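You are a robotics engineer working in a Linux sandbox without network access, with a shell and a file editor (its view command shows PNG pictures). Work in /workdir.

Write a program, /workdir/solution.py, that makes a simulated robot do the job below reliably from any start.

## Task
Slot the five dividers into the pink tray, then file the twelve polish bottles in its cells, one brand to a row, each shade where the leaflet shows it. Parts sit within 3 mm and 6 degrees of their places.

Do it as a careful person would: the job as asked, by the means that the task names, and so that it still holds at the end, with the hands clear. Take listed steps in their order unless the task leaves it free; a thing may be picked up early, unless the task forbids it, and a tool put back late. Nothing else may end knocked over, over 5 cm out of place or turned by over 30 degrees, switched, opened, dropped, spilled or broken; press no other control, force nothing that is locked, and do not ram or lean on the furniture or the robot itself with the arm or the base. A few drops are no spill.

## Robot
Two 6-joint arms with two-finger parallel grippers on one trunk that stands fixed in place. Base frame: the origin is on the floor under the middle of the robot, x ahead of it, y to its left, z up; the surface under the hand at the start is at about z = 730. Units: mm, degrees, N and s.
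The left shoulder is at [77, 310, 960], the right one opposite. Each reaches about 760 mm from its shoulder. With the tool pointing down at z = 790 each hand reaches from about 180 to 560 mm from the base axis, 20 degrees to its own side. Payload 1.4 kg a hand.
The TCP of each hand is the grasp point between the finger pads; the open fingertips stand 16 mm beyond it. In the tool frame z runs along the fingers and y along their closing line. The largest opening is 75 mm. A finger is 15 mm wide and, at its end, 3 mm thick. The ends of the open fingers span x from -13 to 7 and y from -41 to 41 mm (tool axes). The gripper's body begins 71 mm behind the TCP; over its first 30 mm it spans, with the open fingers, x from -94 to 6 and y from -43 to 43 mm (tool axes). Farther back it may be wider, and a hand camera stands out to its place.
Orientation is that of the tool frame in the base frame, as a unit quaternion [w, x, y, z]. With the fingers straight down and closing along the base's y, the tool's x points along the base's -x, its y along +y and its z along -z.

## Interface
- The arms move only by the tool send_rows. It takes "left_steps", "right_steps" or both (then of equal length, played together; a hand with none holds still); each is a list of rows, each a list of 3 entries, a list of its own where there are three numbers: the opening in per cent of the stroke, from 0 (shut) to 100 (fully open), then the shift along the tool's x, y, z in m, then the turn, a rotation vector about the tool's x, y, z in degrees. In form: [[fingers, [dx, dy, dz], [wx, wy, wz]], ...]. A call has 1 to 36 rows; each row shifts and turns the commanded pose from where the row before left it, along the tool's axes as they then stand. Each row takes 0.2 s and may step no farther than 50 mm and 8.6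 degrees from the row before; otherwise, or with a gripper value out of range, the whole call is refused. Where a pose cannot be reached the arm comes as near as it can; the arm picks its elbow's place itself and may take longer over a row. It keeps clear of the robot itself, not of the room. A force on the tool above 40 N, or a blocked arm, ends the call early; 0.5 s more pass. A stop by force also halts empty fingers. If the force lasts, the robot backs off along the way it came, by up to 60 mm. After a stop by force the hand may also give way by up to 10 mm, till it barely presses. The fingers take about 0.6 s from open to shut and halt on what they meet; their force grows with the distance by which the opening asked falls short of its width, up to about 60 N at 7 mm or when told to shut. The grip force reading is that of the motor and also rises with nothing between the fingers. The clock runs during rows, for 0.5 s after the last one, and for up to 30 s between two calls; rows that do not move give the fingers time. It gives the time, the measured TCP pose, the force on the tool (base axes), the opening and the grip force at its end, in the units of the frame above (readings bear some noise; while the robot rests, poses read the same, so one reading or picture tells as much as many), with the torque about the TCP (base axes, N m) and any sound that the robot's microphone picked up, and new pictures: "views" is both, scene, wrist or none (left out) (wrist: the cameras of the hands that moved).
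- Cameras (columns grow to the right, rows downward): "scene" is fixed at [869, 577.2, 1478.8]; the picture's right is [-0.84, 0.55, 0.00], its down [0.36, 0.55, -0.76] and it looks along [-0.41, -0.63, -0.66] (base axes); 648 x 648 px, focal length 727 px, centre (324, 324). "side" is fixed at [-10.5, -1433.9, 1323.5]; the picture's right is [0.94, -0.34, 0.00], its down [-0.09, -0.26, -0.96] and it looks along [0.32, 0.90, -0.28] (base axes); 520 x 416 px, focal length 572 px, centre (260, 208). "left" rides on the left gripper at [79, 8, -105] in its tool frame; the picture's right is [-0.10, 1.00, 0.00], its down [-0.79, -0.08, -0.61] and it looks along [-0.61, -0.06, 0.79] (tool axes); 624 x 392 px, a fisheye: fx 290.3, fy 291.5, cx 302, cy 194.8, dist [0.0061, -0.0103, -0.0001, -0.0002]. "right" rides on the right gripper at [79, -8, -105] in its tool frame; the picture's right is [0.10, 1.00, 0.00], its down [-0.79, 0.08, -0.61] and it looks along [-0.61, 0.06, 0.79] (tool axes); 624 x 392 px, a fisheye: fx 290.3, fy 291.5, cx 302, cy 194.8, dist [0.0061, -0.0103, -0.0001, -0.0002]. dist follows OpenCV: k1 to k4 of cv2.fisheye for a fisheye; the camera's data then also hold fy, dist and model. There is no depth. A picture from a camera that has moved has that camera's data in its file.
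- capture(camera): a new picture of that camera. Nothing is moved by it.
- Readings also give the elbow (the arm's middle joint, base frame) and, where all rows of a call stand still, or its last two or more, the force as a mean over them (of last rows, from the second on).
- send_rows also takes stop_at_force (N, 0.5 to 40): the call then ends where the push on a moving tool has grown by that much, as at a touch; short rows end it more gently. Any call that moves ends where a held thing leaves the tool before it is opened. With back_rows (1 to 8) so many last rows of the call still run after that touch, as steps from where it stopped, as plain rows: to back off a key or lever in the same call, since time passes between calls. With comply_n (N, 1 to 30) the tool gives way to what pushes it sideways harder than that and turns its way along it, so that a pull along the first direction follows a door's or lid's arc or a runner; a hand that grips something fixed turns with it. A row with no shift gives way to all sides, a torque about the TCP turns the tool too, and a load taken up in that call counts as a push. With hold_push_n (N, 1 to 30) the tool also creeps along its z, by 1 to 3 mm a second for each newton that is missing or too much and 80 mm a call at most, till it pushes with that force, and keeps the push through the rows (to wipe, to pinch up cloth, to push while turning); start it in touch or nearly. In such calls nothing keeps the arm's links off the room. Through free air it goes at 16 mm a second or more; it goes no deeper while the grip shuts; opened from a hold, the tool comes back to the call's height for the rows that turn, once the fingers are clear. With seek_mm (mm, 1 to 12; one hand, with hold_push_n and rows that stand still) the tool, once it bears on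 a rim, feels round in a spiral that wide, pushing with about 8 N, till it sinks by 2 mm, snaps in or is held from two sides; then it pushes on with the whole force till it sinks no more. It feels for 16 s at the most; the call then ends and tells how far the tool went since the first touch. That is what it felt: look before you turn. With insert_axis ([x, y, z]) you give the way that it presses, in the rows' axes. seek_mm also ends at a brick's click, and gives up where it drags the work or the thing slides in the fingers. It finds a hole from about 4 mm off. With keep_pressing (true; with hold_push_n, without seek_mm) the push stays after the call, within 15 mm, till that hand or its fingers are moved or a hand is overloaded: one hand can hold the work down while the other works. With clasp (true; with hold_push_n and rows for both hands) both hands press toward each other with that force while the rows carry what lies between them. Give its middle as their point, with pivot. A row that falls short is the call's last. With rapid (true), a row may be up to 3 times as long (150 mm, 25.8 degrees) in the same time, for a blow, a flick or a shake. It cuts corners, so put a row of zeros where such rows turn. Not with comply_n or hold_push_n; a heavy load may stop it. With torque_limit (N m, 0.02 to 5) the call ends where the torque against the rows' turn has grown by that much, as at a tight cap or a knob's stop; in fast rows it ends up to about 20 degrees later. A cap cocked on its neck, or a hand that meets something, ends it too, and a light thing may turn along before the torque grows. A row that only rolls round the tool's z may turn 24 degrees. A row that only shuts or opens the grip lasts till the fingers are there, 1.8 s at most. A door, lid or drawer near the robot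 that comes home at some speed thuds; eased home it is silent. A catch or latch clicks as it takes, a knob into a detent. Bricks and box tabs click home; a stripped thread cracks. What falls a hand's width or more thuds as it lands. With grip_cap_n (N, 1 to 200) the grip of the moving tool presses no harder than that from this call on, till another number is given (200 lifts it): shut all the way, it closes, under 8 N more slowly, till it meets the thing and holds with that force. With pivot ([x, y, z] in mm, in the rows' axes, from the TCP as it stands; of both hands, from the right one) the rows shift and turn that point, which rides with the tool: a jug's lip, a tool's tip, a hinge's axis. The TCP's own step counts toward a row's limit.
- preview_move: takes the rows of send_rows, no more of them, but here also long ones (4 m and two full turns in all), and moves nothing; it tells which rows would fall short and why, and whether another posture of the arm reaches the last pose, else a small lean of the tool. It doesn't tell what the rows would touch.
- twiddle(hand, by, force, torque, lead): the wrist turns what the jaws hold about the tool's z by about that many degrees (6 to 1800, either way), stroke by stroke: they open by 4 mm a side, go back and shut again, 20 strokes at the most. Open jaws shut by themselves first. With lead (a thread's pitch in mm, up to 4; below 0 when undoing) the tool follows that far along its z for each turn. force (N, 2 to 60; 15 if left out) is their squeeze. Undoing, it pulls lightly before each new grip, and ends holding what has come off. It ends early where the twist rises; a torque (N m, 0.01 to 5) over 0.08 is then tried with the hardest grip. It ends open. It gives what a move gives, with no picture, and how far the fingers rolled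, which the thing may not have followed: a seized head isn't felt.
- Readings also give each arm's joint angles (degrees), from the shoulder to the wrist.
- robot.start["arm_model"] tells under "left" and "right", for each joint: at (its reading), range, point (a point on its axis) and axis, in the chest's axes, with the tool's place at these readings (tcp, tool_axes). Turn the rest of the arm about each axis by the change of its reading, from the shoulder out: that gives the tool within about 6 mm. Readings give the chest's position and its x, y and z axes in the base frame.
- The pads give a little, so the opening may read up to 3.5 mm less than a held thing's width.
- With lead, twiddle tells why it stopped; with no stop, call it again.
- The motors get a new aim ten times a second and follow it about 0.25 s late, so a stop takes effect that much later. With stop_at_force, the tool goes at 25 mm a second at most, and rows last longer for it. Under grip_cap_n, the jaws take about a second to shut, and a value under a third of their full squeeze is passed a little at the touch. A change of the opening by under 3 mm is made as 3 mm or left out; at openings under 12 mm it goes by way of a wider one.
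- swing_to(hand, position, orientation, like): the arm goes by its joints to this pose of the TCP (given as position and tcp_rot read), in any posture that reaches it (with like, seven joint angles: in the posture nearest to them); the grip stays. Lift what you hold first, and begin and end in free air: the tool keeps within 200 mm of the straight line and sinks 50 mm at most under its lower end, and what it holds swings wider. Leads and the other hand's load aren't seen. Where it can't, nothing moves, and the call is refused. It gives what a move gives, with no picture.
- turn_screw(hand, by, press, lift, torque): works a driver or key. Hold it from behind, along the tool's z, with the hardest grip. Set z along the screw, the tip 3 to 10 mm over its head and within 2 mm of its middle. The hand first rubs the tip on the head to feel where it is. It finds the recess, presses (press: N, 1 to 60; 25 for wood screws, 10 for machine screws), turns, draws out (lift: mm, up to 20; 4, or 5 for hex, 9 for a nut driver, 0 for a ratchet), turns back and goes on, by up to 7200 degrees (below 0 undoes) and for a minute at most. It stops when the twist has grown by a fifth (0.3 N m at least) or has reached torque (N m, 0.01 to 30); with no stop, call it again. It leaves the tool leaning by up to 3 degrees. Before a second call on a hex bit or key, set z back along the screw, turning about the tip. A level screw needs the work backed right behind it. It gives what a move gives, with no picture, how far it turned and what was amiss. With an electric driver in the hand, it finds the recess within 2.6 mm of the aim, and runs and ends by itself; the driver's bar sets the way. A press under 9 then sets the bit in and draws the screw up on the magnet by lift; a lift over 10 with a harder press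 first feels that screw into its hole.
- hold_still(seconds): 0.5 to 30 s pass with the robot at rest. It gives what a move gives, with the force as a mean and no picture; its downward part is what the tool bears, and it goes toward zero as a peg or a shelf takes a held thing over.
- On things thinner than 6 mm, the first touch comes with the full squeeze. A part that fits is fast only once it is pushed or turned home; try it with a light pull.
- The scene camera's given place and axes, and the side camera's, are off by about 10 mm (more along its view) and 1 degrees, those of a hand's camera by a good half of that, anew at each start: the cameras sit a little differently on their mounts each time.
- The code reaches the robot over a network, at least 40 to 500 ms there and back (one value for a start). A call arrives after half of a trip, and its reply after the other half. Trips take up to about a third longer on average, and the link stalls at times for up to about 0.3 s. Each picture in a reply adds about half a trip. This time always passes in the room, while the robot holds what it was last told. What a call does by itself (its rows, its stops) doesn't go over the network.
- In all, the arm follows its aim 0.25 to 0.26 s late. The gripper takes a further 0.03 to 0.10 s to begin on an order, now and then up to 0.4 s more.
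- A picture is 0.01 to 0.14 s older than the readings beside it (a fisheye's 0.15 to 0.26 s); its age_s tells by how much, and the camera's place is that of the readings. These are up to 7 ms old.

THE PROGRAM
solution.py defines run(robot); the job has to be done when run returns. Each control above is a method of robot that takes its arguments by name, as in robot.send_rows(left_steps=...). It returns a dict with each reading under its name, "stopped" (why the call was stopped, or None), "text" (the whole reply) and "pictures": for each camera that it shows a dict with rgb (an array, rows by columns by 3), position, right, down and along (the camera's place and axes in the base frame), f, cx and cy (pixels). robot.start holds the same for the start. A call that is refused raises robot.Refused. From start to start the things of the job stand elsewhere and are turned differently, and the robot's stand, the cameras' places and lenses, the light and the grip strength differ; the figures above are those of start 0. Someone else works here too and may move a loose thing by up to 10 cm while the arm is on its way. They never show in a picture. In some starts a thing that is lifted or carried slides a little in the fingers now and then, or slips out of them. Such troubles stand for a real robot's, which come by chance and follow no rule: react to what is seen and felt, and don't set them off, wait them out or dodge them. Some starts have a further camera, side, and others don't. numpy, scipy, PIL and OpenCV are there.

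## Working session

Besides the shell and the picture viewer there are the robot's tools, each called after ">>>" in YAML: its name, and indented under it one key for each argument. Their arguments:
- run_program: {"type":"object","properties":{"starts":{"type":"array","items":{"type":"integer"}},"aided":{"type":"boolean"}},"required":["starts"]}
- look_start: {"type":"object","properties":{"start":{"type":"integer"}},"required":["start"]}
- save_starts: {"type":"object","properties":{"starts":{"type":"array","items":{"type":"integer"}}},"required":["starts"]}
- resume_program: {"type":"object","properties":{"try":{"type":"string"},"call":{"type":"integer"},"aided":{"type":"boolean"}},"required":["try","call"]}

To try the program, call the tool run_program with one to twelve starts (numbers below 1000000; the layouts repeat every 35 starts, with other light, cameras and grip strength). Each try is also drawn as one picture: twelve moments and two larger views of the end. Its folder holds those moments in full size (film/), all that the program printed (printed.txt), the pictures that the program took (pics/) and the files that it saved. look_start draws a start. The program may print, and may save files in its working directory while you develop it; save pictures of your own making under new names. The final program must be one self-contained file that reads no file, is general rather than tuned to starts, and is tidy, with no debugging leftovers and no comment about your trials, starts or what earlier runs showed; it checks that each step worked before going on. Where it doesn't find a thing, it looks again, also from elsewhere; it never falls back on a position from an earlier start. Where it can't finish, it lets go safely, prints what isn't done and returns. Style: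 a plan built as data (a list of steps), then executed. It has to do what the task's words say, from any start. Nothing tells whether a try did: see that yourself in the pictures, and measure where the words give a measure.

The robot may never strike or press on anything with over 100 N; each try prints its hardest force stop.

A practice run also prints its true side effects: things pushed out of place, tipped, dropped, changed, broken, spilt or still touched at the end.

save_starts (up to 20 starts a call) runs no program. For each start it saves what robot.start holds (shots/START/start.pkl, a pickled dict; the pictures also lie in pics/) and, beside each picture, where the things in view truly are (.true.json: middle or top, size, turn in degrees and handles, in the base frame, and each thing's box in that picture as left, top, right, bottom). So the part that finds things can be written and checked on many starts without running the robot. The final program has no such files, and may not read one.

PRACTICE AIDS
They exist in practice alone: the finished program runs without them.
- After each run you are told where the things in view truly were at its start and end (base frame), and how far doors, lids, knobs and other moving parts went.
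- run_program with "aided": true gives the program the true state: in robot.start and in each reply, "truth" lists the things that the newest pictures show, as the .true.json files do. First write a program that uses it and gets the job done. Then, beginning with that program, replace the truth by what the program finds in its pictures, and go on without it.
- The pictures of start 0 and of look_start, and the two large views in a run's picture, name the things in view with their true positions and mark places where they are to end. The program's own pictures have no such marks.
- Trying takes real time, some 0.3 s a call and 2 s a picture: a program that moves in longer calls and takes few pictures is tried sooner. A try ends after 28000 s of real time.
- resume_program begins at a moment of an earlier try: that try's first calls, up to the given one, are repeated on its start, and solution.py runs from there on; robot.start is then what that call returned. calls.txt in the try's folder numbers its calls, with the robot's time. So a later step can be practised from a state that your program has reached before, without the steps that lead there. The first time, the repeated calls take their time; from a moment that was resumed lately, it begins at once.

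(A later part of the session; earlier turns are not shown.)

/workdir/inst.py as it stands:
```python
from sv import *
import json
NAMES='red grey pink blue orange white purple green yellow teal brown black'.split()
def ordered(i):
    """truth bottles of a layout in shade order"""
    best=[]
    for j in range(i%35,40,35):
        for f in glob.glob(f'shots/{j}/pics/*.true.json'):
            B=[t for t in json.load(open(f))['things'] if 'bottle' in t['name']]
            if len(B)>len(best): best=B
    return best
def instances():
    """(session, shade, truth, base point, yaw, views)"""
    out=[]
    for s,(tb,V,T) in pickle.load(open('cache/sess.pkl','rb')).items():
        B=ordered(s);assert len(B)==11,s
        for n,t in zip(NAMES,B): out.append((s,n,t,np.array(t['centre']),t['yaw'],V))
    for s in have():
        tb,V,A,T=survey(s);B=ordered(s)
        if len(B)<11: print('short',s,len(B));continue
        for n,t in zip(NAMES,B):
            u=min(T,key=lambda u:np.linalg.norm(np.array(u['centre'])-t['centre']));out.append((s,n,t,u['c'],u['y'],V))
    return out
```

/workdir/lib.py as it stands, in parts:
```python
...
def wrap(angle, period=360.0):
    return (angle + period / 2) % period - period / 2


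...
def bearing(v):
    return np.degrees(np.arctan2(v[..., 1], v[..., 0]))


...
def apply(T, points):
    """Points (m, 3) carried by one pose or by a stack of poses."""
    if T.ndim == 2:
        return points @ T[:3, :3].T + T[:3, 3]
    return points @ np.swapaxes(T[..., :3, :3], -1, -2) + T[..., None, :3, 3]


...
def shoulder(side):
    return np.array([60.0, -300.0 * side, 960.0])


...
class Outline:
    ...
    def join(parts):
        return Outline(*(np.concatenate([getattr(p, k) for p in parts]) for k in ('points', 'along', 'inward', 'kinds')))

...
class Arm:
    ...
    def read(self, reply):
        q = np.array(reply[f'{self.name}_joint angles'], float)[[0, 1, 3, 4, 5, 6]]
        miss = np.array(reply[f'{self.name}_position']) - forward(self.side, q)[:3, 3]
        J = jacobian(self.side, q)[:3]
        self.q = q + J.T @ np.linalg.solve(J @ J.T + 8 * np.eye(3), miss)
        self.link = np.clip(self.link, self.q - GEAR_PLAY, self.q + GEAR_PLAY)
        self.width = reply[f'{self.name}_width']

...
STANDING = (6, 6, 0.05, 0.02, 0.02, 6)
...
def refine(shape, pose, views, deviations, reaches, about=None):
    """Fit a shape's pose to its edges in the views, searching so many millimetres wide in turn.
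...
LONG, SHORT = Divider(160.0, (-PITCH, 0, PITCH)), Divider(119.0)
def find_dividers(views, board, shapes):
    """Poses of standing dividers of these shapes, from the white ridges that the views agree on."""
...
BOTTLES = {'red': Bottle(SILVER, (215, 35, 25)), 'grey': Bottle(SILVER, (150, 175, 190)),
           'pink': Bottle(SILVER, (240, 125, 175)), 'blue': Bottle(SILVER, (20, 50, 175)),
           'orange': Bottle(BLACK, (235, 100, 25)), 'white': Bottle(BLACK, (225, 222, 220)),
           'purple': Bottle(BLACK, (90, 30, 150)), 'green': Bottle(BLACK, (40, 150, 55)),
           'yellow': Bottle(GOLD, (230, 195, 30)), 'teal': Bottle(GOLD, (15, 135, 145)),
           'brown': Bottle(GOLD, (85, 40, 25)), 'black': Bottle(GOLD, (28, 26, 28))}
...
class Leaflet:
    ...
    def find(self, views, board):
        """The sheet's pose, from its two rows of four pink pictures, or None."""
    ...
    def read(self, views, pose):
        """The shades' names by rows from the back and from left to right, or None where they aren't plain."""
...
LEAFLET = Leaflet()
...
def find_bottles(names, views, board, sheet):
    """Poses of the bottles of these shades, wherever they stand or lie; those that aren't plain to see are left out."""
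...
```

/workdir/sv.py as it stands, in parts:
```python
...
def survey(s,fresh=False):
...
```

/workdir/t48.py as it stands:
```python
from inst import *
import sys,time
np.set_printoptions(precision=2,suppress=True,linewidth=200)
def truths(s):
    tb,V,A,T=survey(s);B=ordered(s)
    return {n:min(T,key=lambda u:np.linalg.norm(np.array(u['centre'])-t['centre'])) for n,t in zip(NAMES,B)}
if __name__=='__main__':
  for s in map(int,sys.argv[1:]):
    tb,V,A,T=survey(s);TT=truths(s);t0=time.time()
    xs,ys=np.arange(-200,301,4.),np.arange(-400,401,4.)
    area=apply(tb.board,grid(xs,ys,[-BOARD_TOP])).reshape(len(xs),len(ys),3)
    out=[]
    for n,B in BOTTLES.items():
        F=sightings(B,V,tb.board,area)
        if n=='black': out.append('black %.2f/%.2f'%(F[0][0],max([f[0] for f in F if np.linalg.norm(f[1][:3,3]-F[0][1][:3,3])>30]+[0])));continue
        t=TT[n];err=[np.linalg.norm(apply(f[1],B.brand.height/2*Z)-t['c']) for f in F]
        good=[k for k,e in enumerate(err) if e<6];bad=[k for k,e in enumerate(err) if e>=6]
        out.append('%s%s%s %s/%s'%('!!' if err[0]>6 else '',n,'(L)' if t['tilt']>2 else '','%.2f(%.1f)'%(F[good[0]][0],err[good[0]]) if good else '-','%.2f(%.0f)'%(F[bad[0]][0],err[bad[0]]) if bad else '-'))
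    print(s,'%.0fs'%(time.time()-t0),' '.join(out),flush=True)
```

>>> run_program:
  starts: [4,8,9,11,14,16,17,23,25,26,33,34]

```text
start 4: the program ran to its end; ended at 67 s after 28 calls; force stops 0; side effects: none; picture: runs/020_start4/film.png
truly, at the start (base frame, mm): long divider middle [270.0, 20.0, 749.0], turned -90.0 degrees; long divider middle [307.0, 20.0, 749.0], turned -90.0 degrees; short divider middle [257.0, -150.0, 749.0], turned -90.0 degrees; short divider middle [290.0, -150.0, 749.0], turned -90.0 degrees; short divider middle [323.0, -150.0, 749.0], turned -90.0 degrees; polish bottle middle [440.0, -230.0, 776.0], turned -90.0 degrees; polish bottle middle [516.0, 86.0, 776.0], turned 31.0 degrees; polish bottle middle [441.0, -318.0, 776.0], turned -104.0 degrees; polish bottle middle [510.0, 153.0, 776.0], turned -39.0 degrees; polish bottle middle [370.0, 100.0, 778.0], turned -104.0 degrees; polish bottle middle [302.0, -351.0, 778.0], turned -53.0 degrees; polish bottle middle [533.0, 216.0, 778.0], turned 22.0 degrees; polish bottle middle [491.0, -411.0, 742.0], turned -180.0 degrees; polish bottle middle [615.0, -322.0, 743.0], turned -155.0 degrees; polish bottle middle [391.0, 157.0, 772.0], turned 72.0 degrees; polish bottle middle [536.0, -239.0, 772.0], turned -38.0 degrees
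truly, at the end (base frame, mm): long divider middle [270.0, 20.0, 749.0], turned -90.0 degrees; long divider middle [307.0, 20.0, 749.0], turned -90.0 degrees; short divider middle [257.0, -150.0, 749.0], turned -90.0 degrees; short divider middle [290.0, -150.0, 749.0], turned -90.0 degrees; short divider middle [323.0, -150.0, 749.0], turned -90.0 degrees; polish bottle middle [440.0, -230.0, 776.0], turned -90.0 degrees; polish bottle middle [516.0, 86.0, 776.0], turned 31.0 degrees; polish bottle middle [441.0, -318.0, 776.0], turned -104.0 degrees; polish bottle middle [510.0, 153.0, 776.0], turned -39.0 degrees; polish bottle middle [370.0, 100.0, 778.0], turned -104.0 degrees; polish bottle middle [302.0, -351.0, 778.0], turned -53.0 degrees; polish bottle middle [533.0, 216.0, 778.0], turned 22.0 degrees; polish bottle middle [491.0, -411.0, 742.0], turned -180.0 degrees; polish bottle middle [615.0, -322.0, 743.0], turned -155.0 degrees; polish bottle middle [391.0, 157.0, 772.0], turned 72.0 degrees; polish bottle middle [536.0, -239.0, 772.0], turned -38.0 degrees

start 8: the program ran to its end; ended at 74 s after 28 calls; force stops 0; side effects: none; picture: runs/020_start8/film.png
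truly, at the start (base frame, mm): long divider middle [270.0, 70.0, 749.0], turned -90.0 degrees; long divider middle [307.0, 70.0, 749.0], turned -90.0 degrees; short divider middle [257.0, -100.0, 749.0], turned -90.0 degrees; short divider middle [290.0, -100.0, 749.0], turned -90.0 degrees; short divider middle [323.0, -100.0, 749.0], turned -90.0 degrees; polish bottle middle [466.0, -181.0, 776.0], turned 84.0 degrees; polish bottle middle [532.0, 144.0, 776.0], turned 50.0 degrees; polish bottle middle [612.0, -223.0, 770.0], turned -93.0 degrees; polish bottle middle [419.0, 215.0, 776.0], turned -11.0 degrees; polish bottle middle [353.0, 30.0, 778.0], turned -66.0 degrees; polish bottle middle [327.0, -359.0, 742.0], turned -6.0 degrees; polish bottle middle [510.0, 225.0, 778.0], turned -104.0 degrees; polish bottle middle [483.0, -369.0, 742.0], turned 14.0 degrees; polish bottle middle [513.0, -181.0, 772.0], turned -83.0 degrees; polish bottle middle [465.0, 181.0, 772.0], turned -88.0 degrees; polish bottle middle [575.0, -174.0, 766.0], turned -14.0 degrees
truly, at the end (base frame, mm): long divider middle [270.0, 70.0, 749.0], turned -90.0 degrees; long divider middle [307.0, 70.0, 749.0], turned -90.0 degrees; short divider middle [257.0, -100.0, 749.0], turned -90.0 degrees; short divider middle [290.0, -100.0, 749.0], turned -90.0 degrees; short divider middle [323.0, -100.0, 749.0], turned -90.0 degrees; polish bottle middle [466.0, -181.0, 776.0], turned 84.0 degrees; polish bottle middle [532.0, 144.0, 776.0], turned 50.0 degrees; polish bottle middle [612.0, -223.0, 770.0], turned -93.0 degrees; polish bottle middle [419.0, 215.0, 776.0], turned -11.0 degrees; polish bottle middle [353.0, 30.0, 778.0], turned -66.0 degrees; polish bottle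 middle [327.0, -359.0, 742.0], turned -6.0 degrees; polish bottle middle [510.0, 225.0, 778.0], turned -104.0 degrees; polish bottle middle [483.0, -369.0, 742.0], turned 14.0 degrees; polish bottle middle [513.0, -181.0, 772.0], turned -83.0 degrees; polish bottle middle [465.0, 181.0, 772.0], turned -88.0 degrees; polish bottle middle [575.0, -174.0, 766.0], turned -14.0 degrees

start 9: the program ran to its end; ended at 65 s after 28 calls; force stops 0; side effects: none; picture: runs/020_start9/film.png
truly, at the start (base frame, mm): long divider middle [270.0, 120.0, 749.0], turned -90.0 degrees; long divider middle [307.0, 120.0, 749.0], turned -90.0 degrees; short divider middle [257.0, -50.0, 749.0], turned -90.0 degrees; short divider middle [290.0, -50.0, 749.0], turned -90.0 degrees; short divider middle [323.0, -50.0, 749.0], turned -90.0 degrees; polish bottle middle [481.0, -134.0, 776.0], turned -84.0 degrees; polish bottle middle [455.0, 198.0, 776.0], turned -107.0 degrees; polish bottle middle [574.0, -132.0, 770.0], turned -1.0 degrees; polish bottle middle [440.0, 275.0, 776.0], turned -76.0 degrees; polish bottle middle [356.0, 118.0, 778.0], turned 12.0 degrees; polish bottle middle [269.0, -273.0, 772.0], turned -133.0 degrees; polish bottle middle [540.0, 230.0, 778.0], turned 31.0 degrees; polish bottle middle [580.0, -310.0, 742.0], turned -155.0 degrees; polish bottle middle [602.0, -148.0, 743.0], turned -128.0 degrees; polish bottle middle [378.0, 249.0, 772.0], turned -33.0 degrees; polish bottle middle [511.0, -196.0, 772.0], turned 35.0 degrees
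truly, at the end (base frame, mm): long divider middle [270.0, 120.0, 749.0], turned -90.0 degrees; long divider middle [307.0, 120.0, 749.0], turned -90.0 degrees; short divider middle [257.0, -50.0, 749.0], turned -90.0 degrees; short divider middle [290.0, -50.0, 749.0], turned -90.0 degrees; short divider middle [323.0, -50.0, 749.0], turned -90.0 degrees; polish bottle middle [481.0, -134.0, 776.0], turned -84.0 degrees; polish bottle middle [455.0, 198.0, 776.0], turned -107.0 degrees; polish bottle middle [574.0, -132.0, 770.0], turned -1.0 degrees; polish bottle middle [440.0, 275.0, 776.0], turned -76.0 degrees; polish bottle middle [356.0, 118.0, 778.0], turned 12.0 degrees; polish bottle middle [269.0, -273.0, 772.0], turned -133.0 degrees; polish bottle middle [540.0, 230.0, 778.0], turned 31.0 degrees; polish bottle middle [580.0, -310.0, 742.0], turned -155.0 degrees; polish bottle middle [602.0, -148.0, 743.0], turned -128.0 degrees; polish bottle middle [378.0, 249.0, 772.0], turned -33.0 degrees; polish bottle middle [511.0, -196.0, 772.0], turned 35.0 degrees

start 11: the program ran to its end; ended at 70 s after 28 calls; force stops 0; side effects: none; picture: runs/020_start11/film.png
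truly, at the start (base frame, mm): long divider middle [270.0, 220.0, 749.0], turned -90.0 degrees; long divider middle [307.0, 220.0, 749.0], turned -90.0 degrees; short divider middle [257.0, 50.0, 749.0], turned -90.0 degrees; short divider middle [290.0, 50.0, 749.0], turned -90.0 degrees; short divider middle [323.0, 50.0, 749.0], turned -90.0 degrees; polish bottle middle [451.0, -37.0, 776.0], turned -173.0 degrees; polish bottle middle [498.0, 272.0, 776.0], turned -118.0 degrees; polish bottle middle [625.0, -83.0, 746.0], turned 92.0 degrees; polish bottle middle [444.0, 365.0, 776.0], turned 141.0 degrees; polish bottle middle [387.0, 304.0, 778.0], turned -130.0 degrees; polish bottle middle [278.0, -92.0, 778.0], turned -7.0 degrees; polish bottle middle [534.0, 376.0, 778.0], turned -157.0 degrees; polish bottle middle [534.0, -213.0, 772.0], turned -128.0 degrees; polish bottle middle [606.0, -54.0, 743.0], turned 23.0 degrees; polish bottle middle [345.0, 369.0, 772.0], turned 27.0 degrees; polish bottle middle [464.0, -100.0, 772.0], turned -25.0 degrees
truly, at the end (base frame, mm): long divider middle [270.0, 220.0, 749.0], turned -90.0 degrees; long divider middle [307.0, 220.0, 749.0], turned -90.0 degrees; short divider middle [257.0, 50.0, 749.0], turned -90.0 degrees; short divider middle [290.0, 50.0, 749.0], turned -90.0 degrees; short divider middle [323.0, 50.0, 749.0], turned -90.0 degrees; polish bottle middle [451.0, -37.0, 776.0], turned -173.0 degrees; polish bottle middle [498.0, 272.0, 776.0], turned -118.0 degrees; polish bottle middle [625.0, -83.0, 746.0], turned 92.0 degrees; polish bottle middle [444.0, 365.0, 776.0], turned 141.0 degrees; polish bottle middle [387.0, 304.0, 778.0], turned -130.0 degrees; polish bottle middle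 [278.0, -92.0, 778.0], turned -7.0 degrees; polish bottle middle [534.0, 376.0, 778.0], turned -157.0 degrees; polish bottle middle [534.0, -213.0, 772.0], turned -128.0 degrees; polish bottle middle [606.0, -54.0, 743.0], turned 23.0 degrees; polish bottle middle [345.0, 369.0, 772.0], turned 27.0 degrees; polish bottle middle [464.0, -100.0, 772.0], turned -25.0 degrees

start 14: the program ran to its end; ended at 68 s after 28 calls; force stops 0; side effects: none; picture: runs/020_start14/film.png
truly, at the start (base frame, mm): long divider middle [320.0, 20.0, 749.0], turned -90.0 degrees; long divider middle [357.0, 20.0, 749.0], turned -90.0 degrees; short divider middle [307.0, -150.0, 749.0], turned -90.0 degrees; short divider middle [340.0, -150.0, 749.0], turned -90.0 degrees; short divider middle [373.0, -150.0, 749.0], turned -90.0 degrees; polish bottle middle [667.0, -354.0, 745.0], turned 55.0 degrees; polish bottle middle [656.0, -74.0, 745.0], turned 124.0 degrees; polish bottle middle [622.0, -216.0, 770.0], turned -94.0 degrees; polish bottle middle [415.0, 157.0, 776.0], turned 167.0 degrees; polish bottle middle [401.0, 66.0, 778.0], turned 160.0 degrees; polish bottle middle [320.0, -318.0, 778.0], turned -64.0 degrees; polish bottle middle [586.0, 199.0, 778.0], turned -66.0 degrees; polish bottle middle [554.0, -407.0, 772.0], turned -49.0 degrees; polish bottle middle [486.0, -266.0, 772.0], turned -65.0 degrees; polish bottle middle [420.0, 204.0, 772.0], turned 172.0 degrees; polish bottle middle [534.0, -243.0, 772.0], turned 48.0 degrees
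truly, at the end (base frame, mm): long divider middle [320.0, 20.0, 749.0], turned -90.0 degrees; long divider middle [357.0, 20.0, 749.0], turned -90.0 degrees; short divider middle [307.0, -150.0, 749.0], turned -90.0 degrees; short divider middle [340.0, -150.0, 749.0], turned -90.0 degrees; short divider middle [373.0, -150.0, 749.0], turned -90.0 degrees; polish bottle middle [667.0, -354.0, 745.0], turned 55.0 degrees; polish bottle middle [656.0, -74.0, 745.0], turned 124.0 degrees; polish bottle middle [622.0, -216.0, 770.0], turned -94.0 degrees; polish bottle middle [415.0, 157.0, 776.0], turned 167.0 degrees; polish bottle middle [401.0, 66.0, 778.0], turned 160.0 degrees; polish bottle middle [320.0, -318.0, 778.0], turned -64.0 degrees; polish bottle middle [586.0, 199.0, 778.0], turned -66.0 degrees; polish bottle middle [554.0, -407.0, 772.0], turned -49.0 degrees; polish bottle middle [486.0, -266.0, 772.0], turned -65.0 degrees; polish bottle middle [420.0, 204.0, 772.0], turned 172.0 degrees; polish bottle middle [534.0, -243.0, 772.0], turned 48.0 degrees

start 16: the program ran to its end; ended at 63 s after 28 calls; force stops 0; side effects: none; picture: runs/020_start16/film.png
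truly, at the start (base frame, mm): long divider middle [270.0, 170.0, 749.0], turned -90.0 degrees; long divider middle [307.0, 170.0, 749.0], turned -90.0 degrees; short divider middle [257.0, 0.0, 749.0], turned -90.0 degrees; short divider middle [290.0, 0.0, 749.0], turned -90.0 degrees; short divider middle [323.0, 0.0, 749.0], turned -90.0 degrees; polish bottle middle [529.0, -122.0, 776.0], turned -38.0 degrees; polish bottle middle [552.0, 167.0, 776.0], turned -15.0 degrees; polish bottle middle [589.0, -189.0, 770.0], turned -27.0 degrees; polish bottle middle [440.0, 325.0, 776.0], turned -76.0 degrees; polish bottle middle [353.0, 178.0, 778.0], turned -39.0 degrees; polish bottle middle [343.0, -156.0, 778.0], turned -51.0 degrees; polish bottle middle [493.0, 330.0, 778.0], turned 30.0 degrees; polish bottle middle [516.0, -267.0, 742.0], turned 3.0 degrees; polish bottle middle [594.0, -120.0, 766.0], turned -174.0 degrees; polish bottle middle [357.0, 351.0, 772.0], turned 37.0 degrees; polish bottle middle [528.0, -66.0, 772.0], turned 171.0 degrees
truly, at the end (base frame, mm): long divider middle [270.0, 170.0, 749.0], turned -90.0 degrees; long divider middle [307.0, 170.0, 749.0], turned -90.0 degrees; short divider middle [257.0, 0.0, 749.0], turned -90.0 degrees; short divider middle [290.0, 0.0, 749.0], turned -90.0 degrees; short divider middle [323.0, 0.0, 749.0], turned -90.0 degrees; polish bottle middle [529.0, -122.0, 776.0], turned -38.0 degrees; polish bottle middle [552.0, 167.0, 776.0], turned -15.0 degrees; polish bottle middle [589.0, -189.0, 770.0], turned -27.0 degrees; polish bottle middle [440.0, 325.0, 776.0], turned -76.0 degrees; polish bottle middle [353.0, 178.0, 778.0], turned -39.0 degrees; polish bottle middle [343.0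, -156.0, 778.0], turned -51.0 degrees; polish bottle middle [493.0, 330.0, 778.0], turned 30.0 degrees; polish bottle middle [516.0, -267.0, 742.0], turned 3.0 degrees; polish bottle middle [594.0, -120.0, 766.0], turned -174.0 degrees; polish bottle middle [357.0, 351.0, 772.0], turned 37.0 degrees; polish bottle middle [528.0, -66.0, 772.0], turned 171.0 degrees

start 17: the program ran to its end; ended at 64 s after 28 calls; force stops 0; side effects: none; picture: runs/020_start17/film.png
truly, at the start (base frame, mm): long divider middle [220.0, 20.0, 749.0], turned -90.0 degrees; long divider middle [257.0, 20.0, 749.0], turned -90.0 degrees; short divider middle [207.0, -150.0, 749.0], turned -90.0 degrees; short divider middle [240.0, -150.0, 749.0], turned -90.0 degrees; short divider middle [273.0, -150.0, 749.0], turned -90.0 degrees; polish bottle middle [417.0, -211.0, 776.0], turned 171.0 degrees; polish bottle middle [475.0, 57.0, 776.0], turned 48.0 degrees; polish bottle middle [494.0, -224.0, 776.0], turned -112.0 degrees; polish bottle middle [367.0, 184.0, 776.0], turned -166.0 degrees; polish bottle middle [355.0, 79.0, 778.0], turned 160.0 degrees; polish bottle middle [350.0, -414.0, 742.0], turned 172.0 degrees; polish bottle middle [490.0, 166.0, 778.0], turned 106.0 degrees; polish bottle middle [385.0, -342.0, 778.0], turned 63.0 degrees; polish bottle middle [540.0, -326.0, 766.0], turned 178.0 degrees; polish bottle middle [452.0, 215.0, 772.0], turned 178.0 degrees; polish bottle middle [478.0, -316.0, 772.0], turned 13.0 degrees
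truly, at the end (base frame, mm): long divider middle [220.0, 20.0, 749.0], turned -90.0 degrees; long divider middle [257.0, 20.0, 749.0], turned -90.0 degrees; short divider middle [207.0, -150.0, 749.0], turned -90.0 degrees; short divider middle [240.0, -150.0, 749.0], turned -90.0 degrees; short divider middle [273.0, -150.0, 749.0], turned -90.0 degrees; polish bottle middle [417.0, -211.0, 776.0], turned 171.0 degrees; polish bottle middle [475.0, 57.0, 776.0], turned 48.0 degrees; polish bottle middle [494.0, -224.0, 776.0], turned -112.0 degrees; polish bottle middle [367.0, 184.0, 776.0], turned -166.0 degrees; polish bottle middle [355.0, 79.0, 778.0], turned 160.0 degrees; polish bottle middle [350.0, -414.0, 742.0], turned 172.0 degrees; polish bottle middle [490.0, 166.0, 778.0], turned 106.0 degrees; polish bottle middle [385.0, -342.0, 778.0], turned 63.0 degrees; polish bottle middle [540.0, -326.0, 766.0], turned 178.0 degrees; polish bottle middle [452.0, 215.0, 772.0], turned 178.0 degrees; polish bottle middle [478.0, -316.0, 772.0], turned 13.0 degrees

start 23: the program ran to its end; ended at 67 s after 28 calls; force stops 0; side effects: none; picture: runs/020_start23/film.png
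truly, at the start (base frame, mm): long divider middle [320.0, 220.0, 749.0], turned -90.0 degrees; long divider middle [357.0, 220.0, 749.0], turned -90.0 degrees; short divider middle [307.0, 50.0, 749.0], turned -90.0 degrees; short divider middle [340.0, 50.0, 749.0], turned -90.0 degrees; short divider middle [373.0, 50.0, 749.0], turned -90.0 degrees; polish bottle middle [641.0, -17.0, 770.0], turned 44.0 degrees; polish bottle middle [556.0, 278.0, 776.0], turned 82.0 degrees; polish bottle middle [496.0, -32.0, 776.0], turned 68.0 degrees; polish bottle middle [502.0, 350.0, 776.0], turned 118.0 degrees; polish bottle middle [434.0, 275.0, 778.0], turned -45.0 degrees; polish bottle middle [417.0, -217.0, 742.0], turned 50.0 degrees; polish bottle middle [592.0, 407.0, 778.0], turned -124.0 degrees; polish bottle middle [620.0, -196.0, 772.0], turned 53.0 degrees; polish bottle middle [631.0, -70.0, 766.0], turned 97.0 degrees; polish bottle middle [420.0, 375.0, 772.0], turned -83.0 degrees; polish bottle middle [645.0, -119.0, 766.0], turned -138.0 degrees
truly, at the end (base frame, mm): long divider middle [320.0, 220.0, 749.0], turned -90.0 degrees; long divider middle [357.0, 220.0, 749.0], turned -90.0 degrees; short divider middle [307.0, 50.0, 749.0], turned -90.0 degrees; short divider middle [340.0, 50.0, 749.0], turned -90.0 degrees; short divider middle [373.0, 50.0, 749.0], turned -90.0 degrees; polish bottle middle [641.0, -17.0, 770.0], turned 44.0 degrees; polish bottle middle [556.0, 278.0, 776.0], turned 82.0 degrees; polish bottle middle [496.0, -32.0, 776.0], turned 68.0 degrees; polish bottle middle [502.0, 350.0, 776.0], turned 118.0 degrees; polish bottle middle [434.0, 275.0, 778.0], turned -45.0 degrees; polish bottle middle [417.0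, -217.0, 742.0], turned 50.0 degrees; polish bottle middle [592.0, 407.0, 778.0], turned -124.0 degrees; polish bottle middle [620.0, -196.0, 772.0], turned 53.0 degrees; polish bottle middle [631.0, -70.0, 766.0], turned 97.0 degrees; polish bottle middle [420.0, 375.0, 772.0], turned -83.0 degrees; polish bottle middle [645.0, -119.0, 766.0], turned -138.0 degrees

start 25: the program ran to its end; ended at 66 s after 28 calls; force stops 0; side effects: none; picture: runs/020_start25/film.png
truly, at the start (base frame, mm): long divider middle [270.0, 170.0, 749.0], turned -90.0 degrees; long divider middle [307.0, 170.0, 749.0], turned -90.0 degrees; short divider middle [257.0, 0.0, 749.0], turned -90.0 degrees; short divider middle [290.0, 0.0, 749.0], turned -90.0 degrees; short divider middle [323.0, 0.0, 749.0], turned -90.0 degrees; polish bottle middle [437.0, -114.0, 776.0], turned -115.0 degrees; polish bottle middle [453.0, 271.0, 776.0], turned -67.0 degrees; polish bottle middle [462.0, -182.0, 776.0], turned 66.0 degrees; polish bottle middle [452.0, 336.0, 776.0], turned 30.0 degrees; polish bottle middle [344.0, 177.0, 778.0], turned -45.0 degrees; polish bottle middle [321.0, -186.0, 778.0], turned -166.0 degrees; polish bottle middle [528.0, 331.0, 778.0], turned -104.0 degrees; polish bottle middle [240.0, -105.0, 778.0], turned 79.0 degrees; polish bottle middle [615.0, -179.0, 743.0], turned -174.0 degrees; polish bottle middle [336.0, 360.0, 772.0], turned -28.0 degrees; polish bottle middle [575.0, -106.0, 766.0], turned 2.0 degrees
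truly, at the end (base frame, mm): long divider middle [270.0, 170.0, 749.0], turned -90.0 degrees; long divider middle [307.0, 170.0, 749.0], turned -90.0 degrees; short divider middle [257.0, 0.0, 749.0], turned -90.0 degrees; short divider middle [290.0, 0.0, 749.0], turned -90.0 degrees; short divider middle [323.0, 0.0, 749.0], turned -90.0 degrees; polish bottle middle [437.0, -114.0, 776.0], turned -115.0 degrees; polish bottle middle [453.0, 271.0, 776.0], turned -67.0 degrees; polish bottle middle [462.0, -182.0, 776.0], turned 66.0 degrees; polish bottle middle [452.0, 336.0, 776.0], turned 30.0 degrees; polish bottle middle [344.0, 177.0, 778.0], turned -45.0 degrees; polish bottle middle [321.0, -186.0, 778.0], turned -166.0 degrees; polish bottle middle [528.0, 331.0, 778.0], turned -104.0 degrees; polish bottle middle [240.0, -105.0, 778.0], turned 79.0 degrees; polish bottle middle [615.0, -179.0, 743.0], turned -174.0 degrees; polish bottle middle [336.0, 360.0, 772.0], turned -28.0 degrees; polish bottle middle [575.0, -106.0, 766.0], turned 2.0 degrees

start 26: the program ran to its end; ended at 69 s after 28 calls; force stops 0; side effects: none; picture: runs/020_start26/film.png
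truly, at the start (base frame, mm): long divider middle [220.0, 70.0, 749.0], turned -90.0 degrees; long divider middle [257.0, 70.0, 749.0], turned -90.0 degrees; short divider middle [207.0, -100.0, 749.0], turned -90.0 degrees; short divider middle [240.0, -100.0, 749.0], turned -90.0 degrees; short divider middle [273.0, -100.0, 749.0], turned -90.0 degrees; polish bottle middle [377.0, -192.0, 776.0], turned -111.0 degrees; polish bottle middle [271.0, 193.0, 776.0], turned -158.0 degrees; polish bottle middle [458.0, -256.0, 776.0], turned -169.0 degrees; polish bottle middle [365.0, 182.0, 776.0], turned -176.0 degrees; polish bottle middle [343.0, 108.0, 778.0], turned -124.0 degrees; polish bottle middle [290.0, -339.0, 772.0], turned -69.0 degrees; polish bottle middle [455.0, 205.0, 778.0], turned 131.0 degrees; polish bottle middle [229.0, -203.0, 778.0], turned 180.0 degrees; polish bottle middle [469.0, -191.0, 772.0], turned -21.0 degrees; polish bottle middle [410.0, 263.0, 772.0], turned 57.0 degrees; polish bottle middle [523.0, -256.0, 766.0], turned 156.0 degrees
truly, at the end (base frame, mm): long divider middle [220.0, 70.0, 749.0], turned -90.0 degrees; long divider middle [257.0, 70.0, 749.0], turned -90.0 degrees; short divider middle [207.0, -100.0, 749.0], turned -90.0 degrees; short divider middle [240.0, -100.0, 749.0], turned -90.0 degrees; short divider middle [273.0, -100.0, 749.0], turned -90.0 degrees; polish bottle middle [377.0, -192.0, 776.0], turned -111.0 degrees; polish bottle middle [271.0, 193.0, 776.0], turned -158.0 degrees; polish bottle middle [458.0, -256.0, 776.0], turned -169.0 degrees; polish bottle middle [365.0, 182.0, 776.0], turned -176.0 degrees; polish bottle middle [343.0, 108.0, 778.0], turned -124.0 degrees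; polish bottle middle [290.0, -339.0, 772.0], turned -69.0 degrees; polish bottle middle [455.0, 205.0, 778.0], turned 131.0 degrees; polish bottle middle [229.0, -203.0, 778.0], turned 180.0 degrees; polish bottle middle [469.0, -191.0, 772.0], turned -21.0 degrees; polish bottle middle [410.0, 263.0, 772.0], turned 57.0 degrees; polish bottle middle [523.0, -256.0, 766.0], turned 156.0 degrees

start 33: the program ran to its end; ended at 70 s after 28 calls; force stops 0; side effects: none; picture: runs/020_start33/film.png
truly, at the start (base frame, mm): long divider middle [270.0, 120.0, 749.0], turned -90.0 degrees; long divider middle [307.0, 120.0, 749.0], turned -90.0 degrees; short divider middle [257.0, -50.0, 749.0], turned -90.0 degrees; short divider middle [290.0, -50.0, 749.0], turned -90.0 degrees; short divider middle [323.0, -50.0, 749.0], turned -90.0 degrees; polish bottle middle [452.0, -180.0, 776.0], turned -89.0 degrees; polish bottle middle [262.0, 251.0, 776.0], turned 79.0 degrees; polish bottle middle [630.0, -223.0, 746.0], turned 60.0 degrees; polish bottle middle [440.0, 275.0, 776.0], turned -76.0 degrees; polish bottle middle [370.0, 200.0, 778.0], turned -104.0 degrees; polish bottle middle [325.0, -240.0, 778.0], turned -110.0 degrees; polish bottle middle [538.0, 307.0, 778.0], turned 35.0 degrees; polish bottle middle [471.0, -309.0, 772.0], turned 167.0 degrees; polish bottle middle [591.0, -174.0, 743.0], turned 179.0 degrees; polish bottle middle [370.0, 292.0, 772.0], turned 121.0 degrees; polish bottle middle [510.0, -227.0, 772.0], turned -47.0 degrees
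truly, at the end (base frame, mm): long divider middle [270.0, 120.0, 749.0], turned -90.0 degrees; long divider middle [307.0, 120.0, 749.0], turned -90.0 degrees; short divider middle [257.0, -50.0, 749.0], turned -90.0 degrees; short divider middle [290.0, -50.0, 749.0], turned -90.0 degrees; short divider middle [323.0, -50.0, 749.0], turned -90.0 degrees; polish bottle middle [452.0, -180.0, 776.0], turned -89.0 degrees; polish bottle middle [262.0, 251.0, 776.0], turned 79.0 degrees; polish bottle middle [630.0, -223.0, 746.0], turned 60.0 degrees; polish bottle middle [440.0, 275.0, 776.0], turned -76.0 degrees; polish bottle middle [370.0, 200.0, 778.0], turned -104.0 degrees; polish bottle middle [325.0, -240.0, 778.0], turned -110.0 degrees; polish bottle middle [538.0, 307.0, 778.0], turned 35.0 degrees; polish bottle middle [471.0, -309.0, 772.0], turned 167.0 degrees; polish bottle middle [591.0, -174.0, 743.0], turned 179.0 degrees; polish bottle middle [370.0, 292.0, 772.0], turned 121.0 degrees; polish bottle middle [510.0, -227.0, 772.0], turned -47.0 degrees

start 34: the program ran to its end; ended at 75 s after 28 calls; force stops 0; side effects: none; picture: runs/020_start34/film.png
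truly, at the start (base frame, mm): long divider middle [320.0, 120.0, 749.0], turned -90.0 degrees; long divider middle [357.0, 120.0, 749.0], turned -90.0 degrees; short divider middle [307.0, -50.0, 749.0], turned -90.0 degrees; short divider middle [340.0, -50.0, 749.0], turned -90.0 degrees; short divider middle [373.0, -50.0, 749.0], turned -90.0 degrees; polish bottle middle [509.0, -220.0, 776.0], turned 179.0 degrees; polish bottle middle [604.0, 247.0, 776.0], turned 3.0 degrees; polish bottle middle [635.0, -135.0, 770.0], turned -160.0 degrees; polish bottle middle [428.0, 293.0, 776.0], turned 173.0 degrees; polish bottle middle [471.0, 153.0, 778.0], turned -54.0 degrees; polish bottle middle [308.0, -209.0, 778.0], turned 89.0 degrees; polish bottle middle [590.0, 308.0, 778.0], turned 75.0 degrees; polish bottle middle [508.0, -296.0, 772.0], turned -116.0 degrees; polish bottle middle [488.0, -159.0, 772.0], turned -8.0 degrees; polish bottle middle [396.0, 227.0, 772.0], turned 132.0 degrees; polish bottle middle [554.0, -153.0, 772.0], turned -96.0 degrees
truly, at the end (base frame, mm): long divider middle [320.0, 120.0, 749.0], turned -90.0 degrees; long divider middle [357.0, 120.0, 749.0], turned -90.0 degrees; short divider middle [307.0, -50.0, 749.0], turned -90.0 degrees; short divider middle [340.0, -50.0, 749.0], turned -90.0 degrees; short divider middle [373.0, -50.0, 749.0], turned -90.0 degrees; polish bottle middle [509.0, -220.0, 776.0], turned 179.0 degrees; polish bottle middle [604.0, 247.0, 776.0], turned 3.0 degrees; polish bottle middle [635.0, -135.0, 770.0], turned -160.0 degrees; polish bottle middle [428.0, 293.0, 776.0], turned 173.0 degrees; polish bottle middle [471.0, 153.0, 778.0], turned -54.0 degrees; polish bottle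 middle [308.0, -209.0, 778.0], turned 89.0 degrees; polish bottle middle [590.0, 308.0, 778.0], turned 75.0 degrees; polish bottle middle [508.0, -296.0, 772.0], turned -116.0 degrees; polish bottle middle [488.0, -159.0, 772.0], turned -8.0 degrees; polish bottle middle [396.0, 227.0, 772.0], turned 132.0 degrees; polish bottle middle [554.0, -153.0, 772.0], turned -96.0 degrees
```

```bash
cd /workdir && cat > t55.py <<'E'
from t48 import *
# detect everything, store worlds for the offline planner
for s in map(int,sys.argv[1:]):
    tb,V,A,T=survey(s);TT=truths(s);V=V[:-1];lf=LEAFLET.find(V,tb.board);order=LEAFLET.read(V,lf)
    F=find_bottles(list(BOTTLES),V,tb.board,lf);out=[]
    shapes=[LONG]*2+[SHORT]*3;D=[refine(sh,p,V,STANDING,(5,3,2))[0] for sh,p in zip(shapes,find_dividers(V,tb.board,shapes))]
    de=max(min(np.linalg.norm(p[:2,3]-t['c'][:2]) for t in T if 'divider' in t['name']) for p in D)
    pickle.dump((tb,A,lf,order,F,D),open(f'cache/world{s}.pkl','wb'))
    for n,B in BOTTLES.items():
        if n not in F: out.append('!!'+n+' none');continue
        c=apply(F[n],B.brand.height/2*Z);sc=find_bottles.sc[n];tilt=np.degrees(np.arccos(F[n][2,2]))
        err=np.linalg.norm(c-TT[n]['c']) if n in TT else 0
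        if err>3 or tilt>3:
            r=c-shoulder(1 if c[1]<0 else -1)
            out.append('%s%s %.2f e%.0f t%.0f r%.0f h%.0f'%('!!' if err>6 else '',n,sc,err,tilt,np.hypot(*r[:2]),wrap(bearing(F[n][:3,2])-bearing(r))))
    print(s,'' if sum(order,())==tuple(NAMES) else order,'' if all(v.placed for v in V) else 'UNPLACED','d%.1f'%de,' | '.join(out),flush=True)
E
export OMP_NUM_THREADS=1 OPENBLAS_NUM_THREADS=1; python3 t55.py 0 1 2 3 4 5 6 7 8 9 10 11 12 13 14 > /tmp/a.txt & python3 t55.py 16 17 19 20 21 23 25 26 27 29 30 32 33 34 > /tmp/b.txt; wait; cat /tmp/a.txt /tmp/b.txt; grep -h "no" runs/020*/log.txt | sort | uniq -c
```

```text
0   d1.0 
1   d0.8 red 0.31 e2 t94 r671 h-7 | grey 0.25 e2 t94 r692 h35 | white 0.22 e4 t89 r390 h-84
2   d0.2 grey 0.20 e2 t90 r513 h19 | yellow 0.30 e3 t94 r550 h-55 | brown 0.24 e5 t97 r554 h-42
3   d0.6 grey 0.17 e4 t90 r548 h-43
4   d0.7 green 0.38 e1 t96 r445 h-77 | yellow 0.26 e2 t93 r556 h30
5   d0.7 grey 0.22 e1 t91 r661 h-27 | pink 0.32 e1 t92 r608 h8
6   d0.7 yellow 0.28 e4 t93 r694 h-37 | black 0.28 e0 t91 r713 h-22
7   d0.8 yellow 0.26 e2 t94 r634 h-29 | black 0.24 e0 t90 r652 h-52
8  UNPLACED d0.6 white 0.35 e0 t96 r288 h-73 | green 0.42 e0 t96 r443 h-73
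9   d0.6 green 0.41 e2 t94 r528 h-65 | !!yellow 0.09 e12 t64 r562 h72
10   d0.6 red 0.33 e2 t93 r673 h-12
11   d0.4 pink 0.31 e1 t92 r632 h18 | yellow 0.36 e2 t94 r624 h-19
12   d1.0 red 0.26 e4 t94 r673 h2 | pink 0.32 e2 t93 r661 h-10 | brown 0.19 e5 t93 r638 h-6
13   d0.6 brown 0.24 e3 t96 r687 h-13 | black 0.30 e0 t90 r667 h34
14   d0.5 red 0.23 e5 t93 r620 h-43 | grey 0.26 e2 t91 r651 h14
16   d0.8 green 0.43 e1 t96 r460 h-90
17   d0.4 pink 0.23 e4 t1 r456 h134 | white 0.32 e2 t97 r327 h-78
19   d0.9 green 0.27 e1 t96 r610 h-9 | yellow 0.31 e1 t72 r607 h-28
20  UNPLACED d0.7 grey 0.23 e1 t92 r576 h21
21   d0.5 pink 0.34 e1 t91 r674 h36
23   d0.3 white 0.35 e1 t97 r364 h-110
25   d0.6 yellow 0.28 e2 t91 r549 h-11
26   d1.0 
27   d0.6 pink 0.36 e2 t10 r606 h-3
29   d0.5 !!grey 0.13 e14 t96 r646 h27 | yellow 0.32 e1 t94 r632 h9
30   d0.5 pink 0.27 e1 t66 r664 h-2 | black 0.25 e0 t93 r675 h-95
32   d0.5 red 0.27 e3 t96 r613 h-5 | grey 0.18 e3 t84 r650 h27
33   d0.6 pink 0.35 e2 t92 r572 h-1 | yellow 0.43 e2 t93 r540 h-13
34   d0.8 black 0.27 e0 t91 r609 h-35
```

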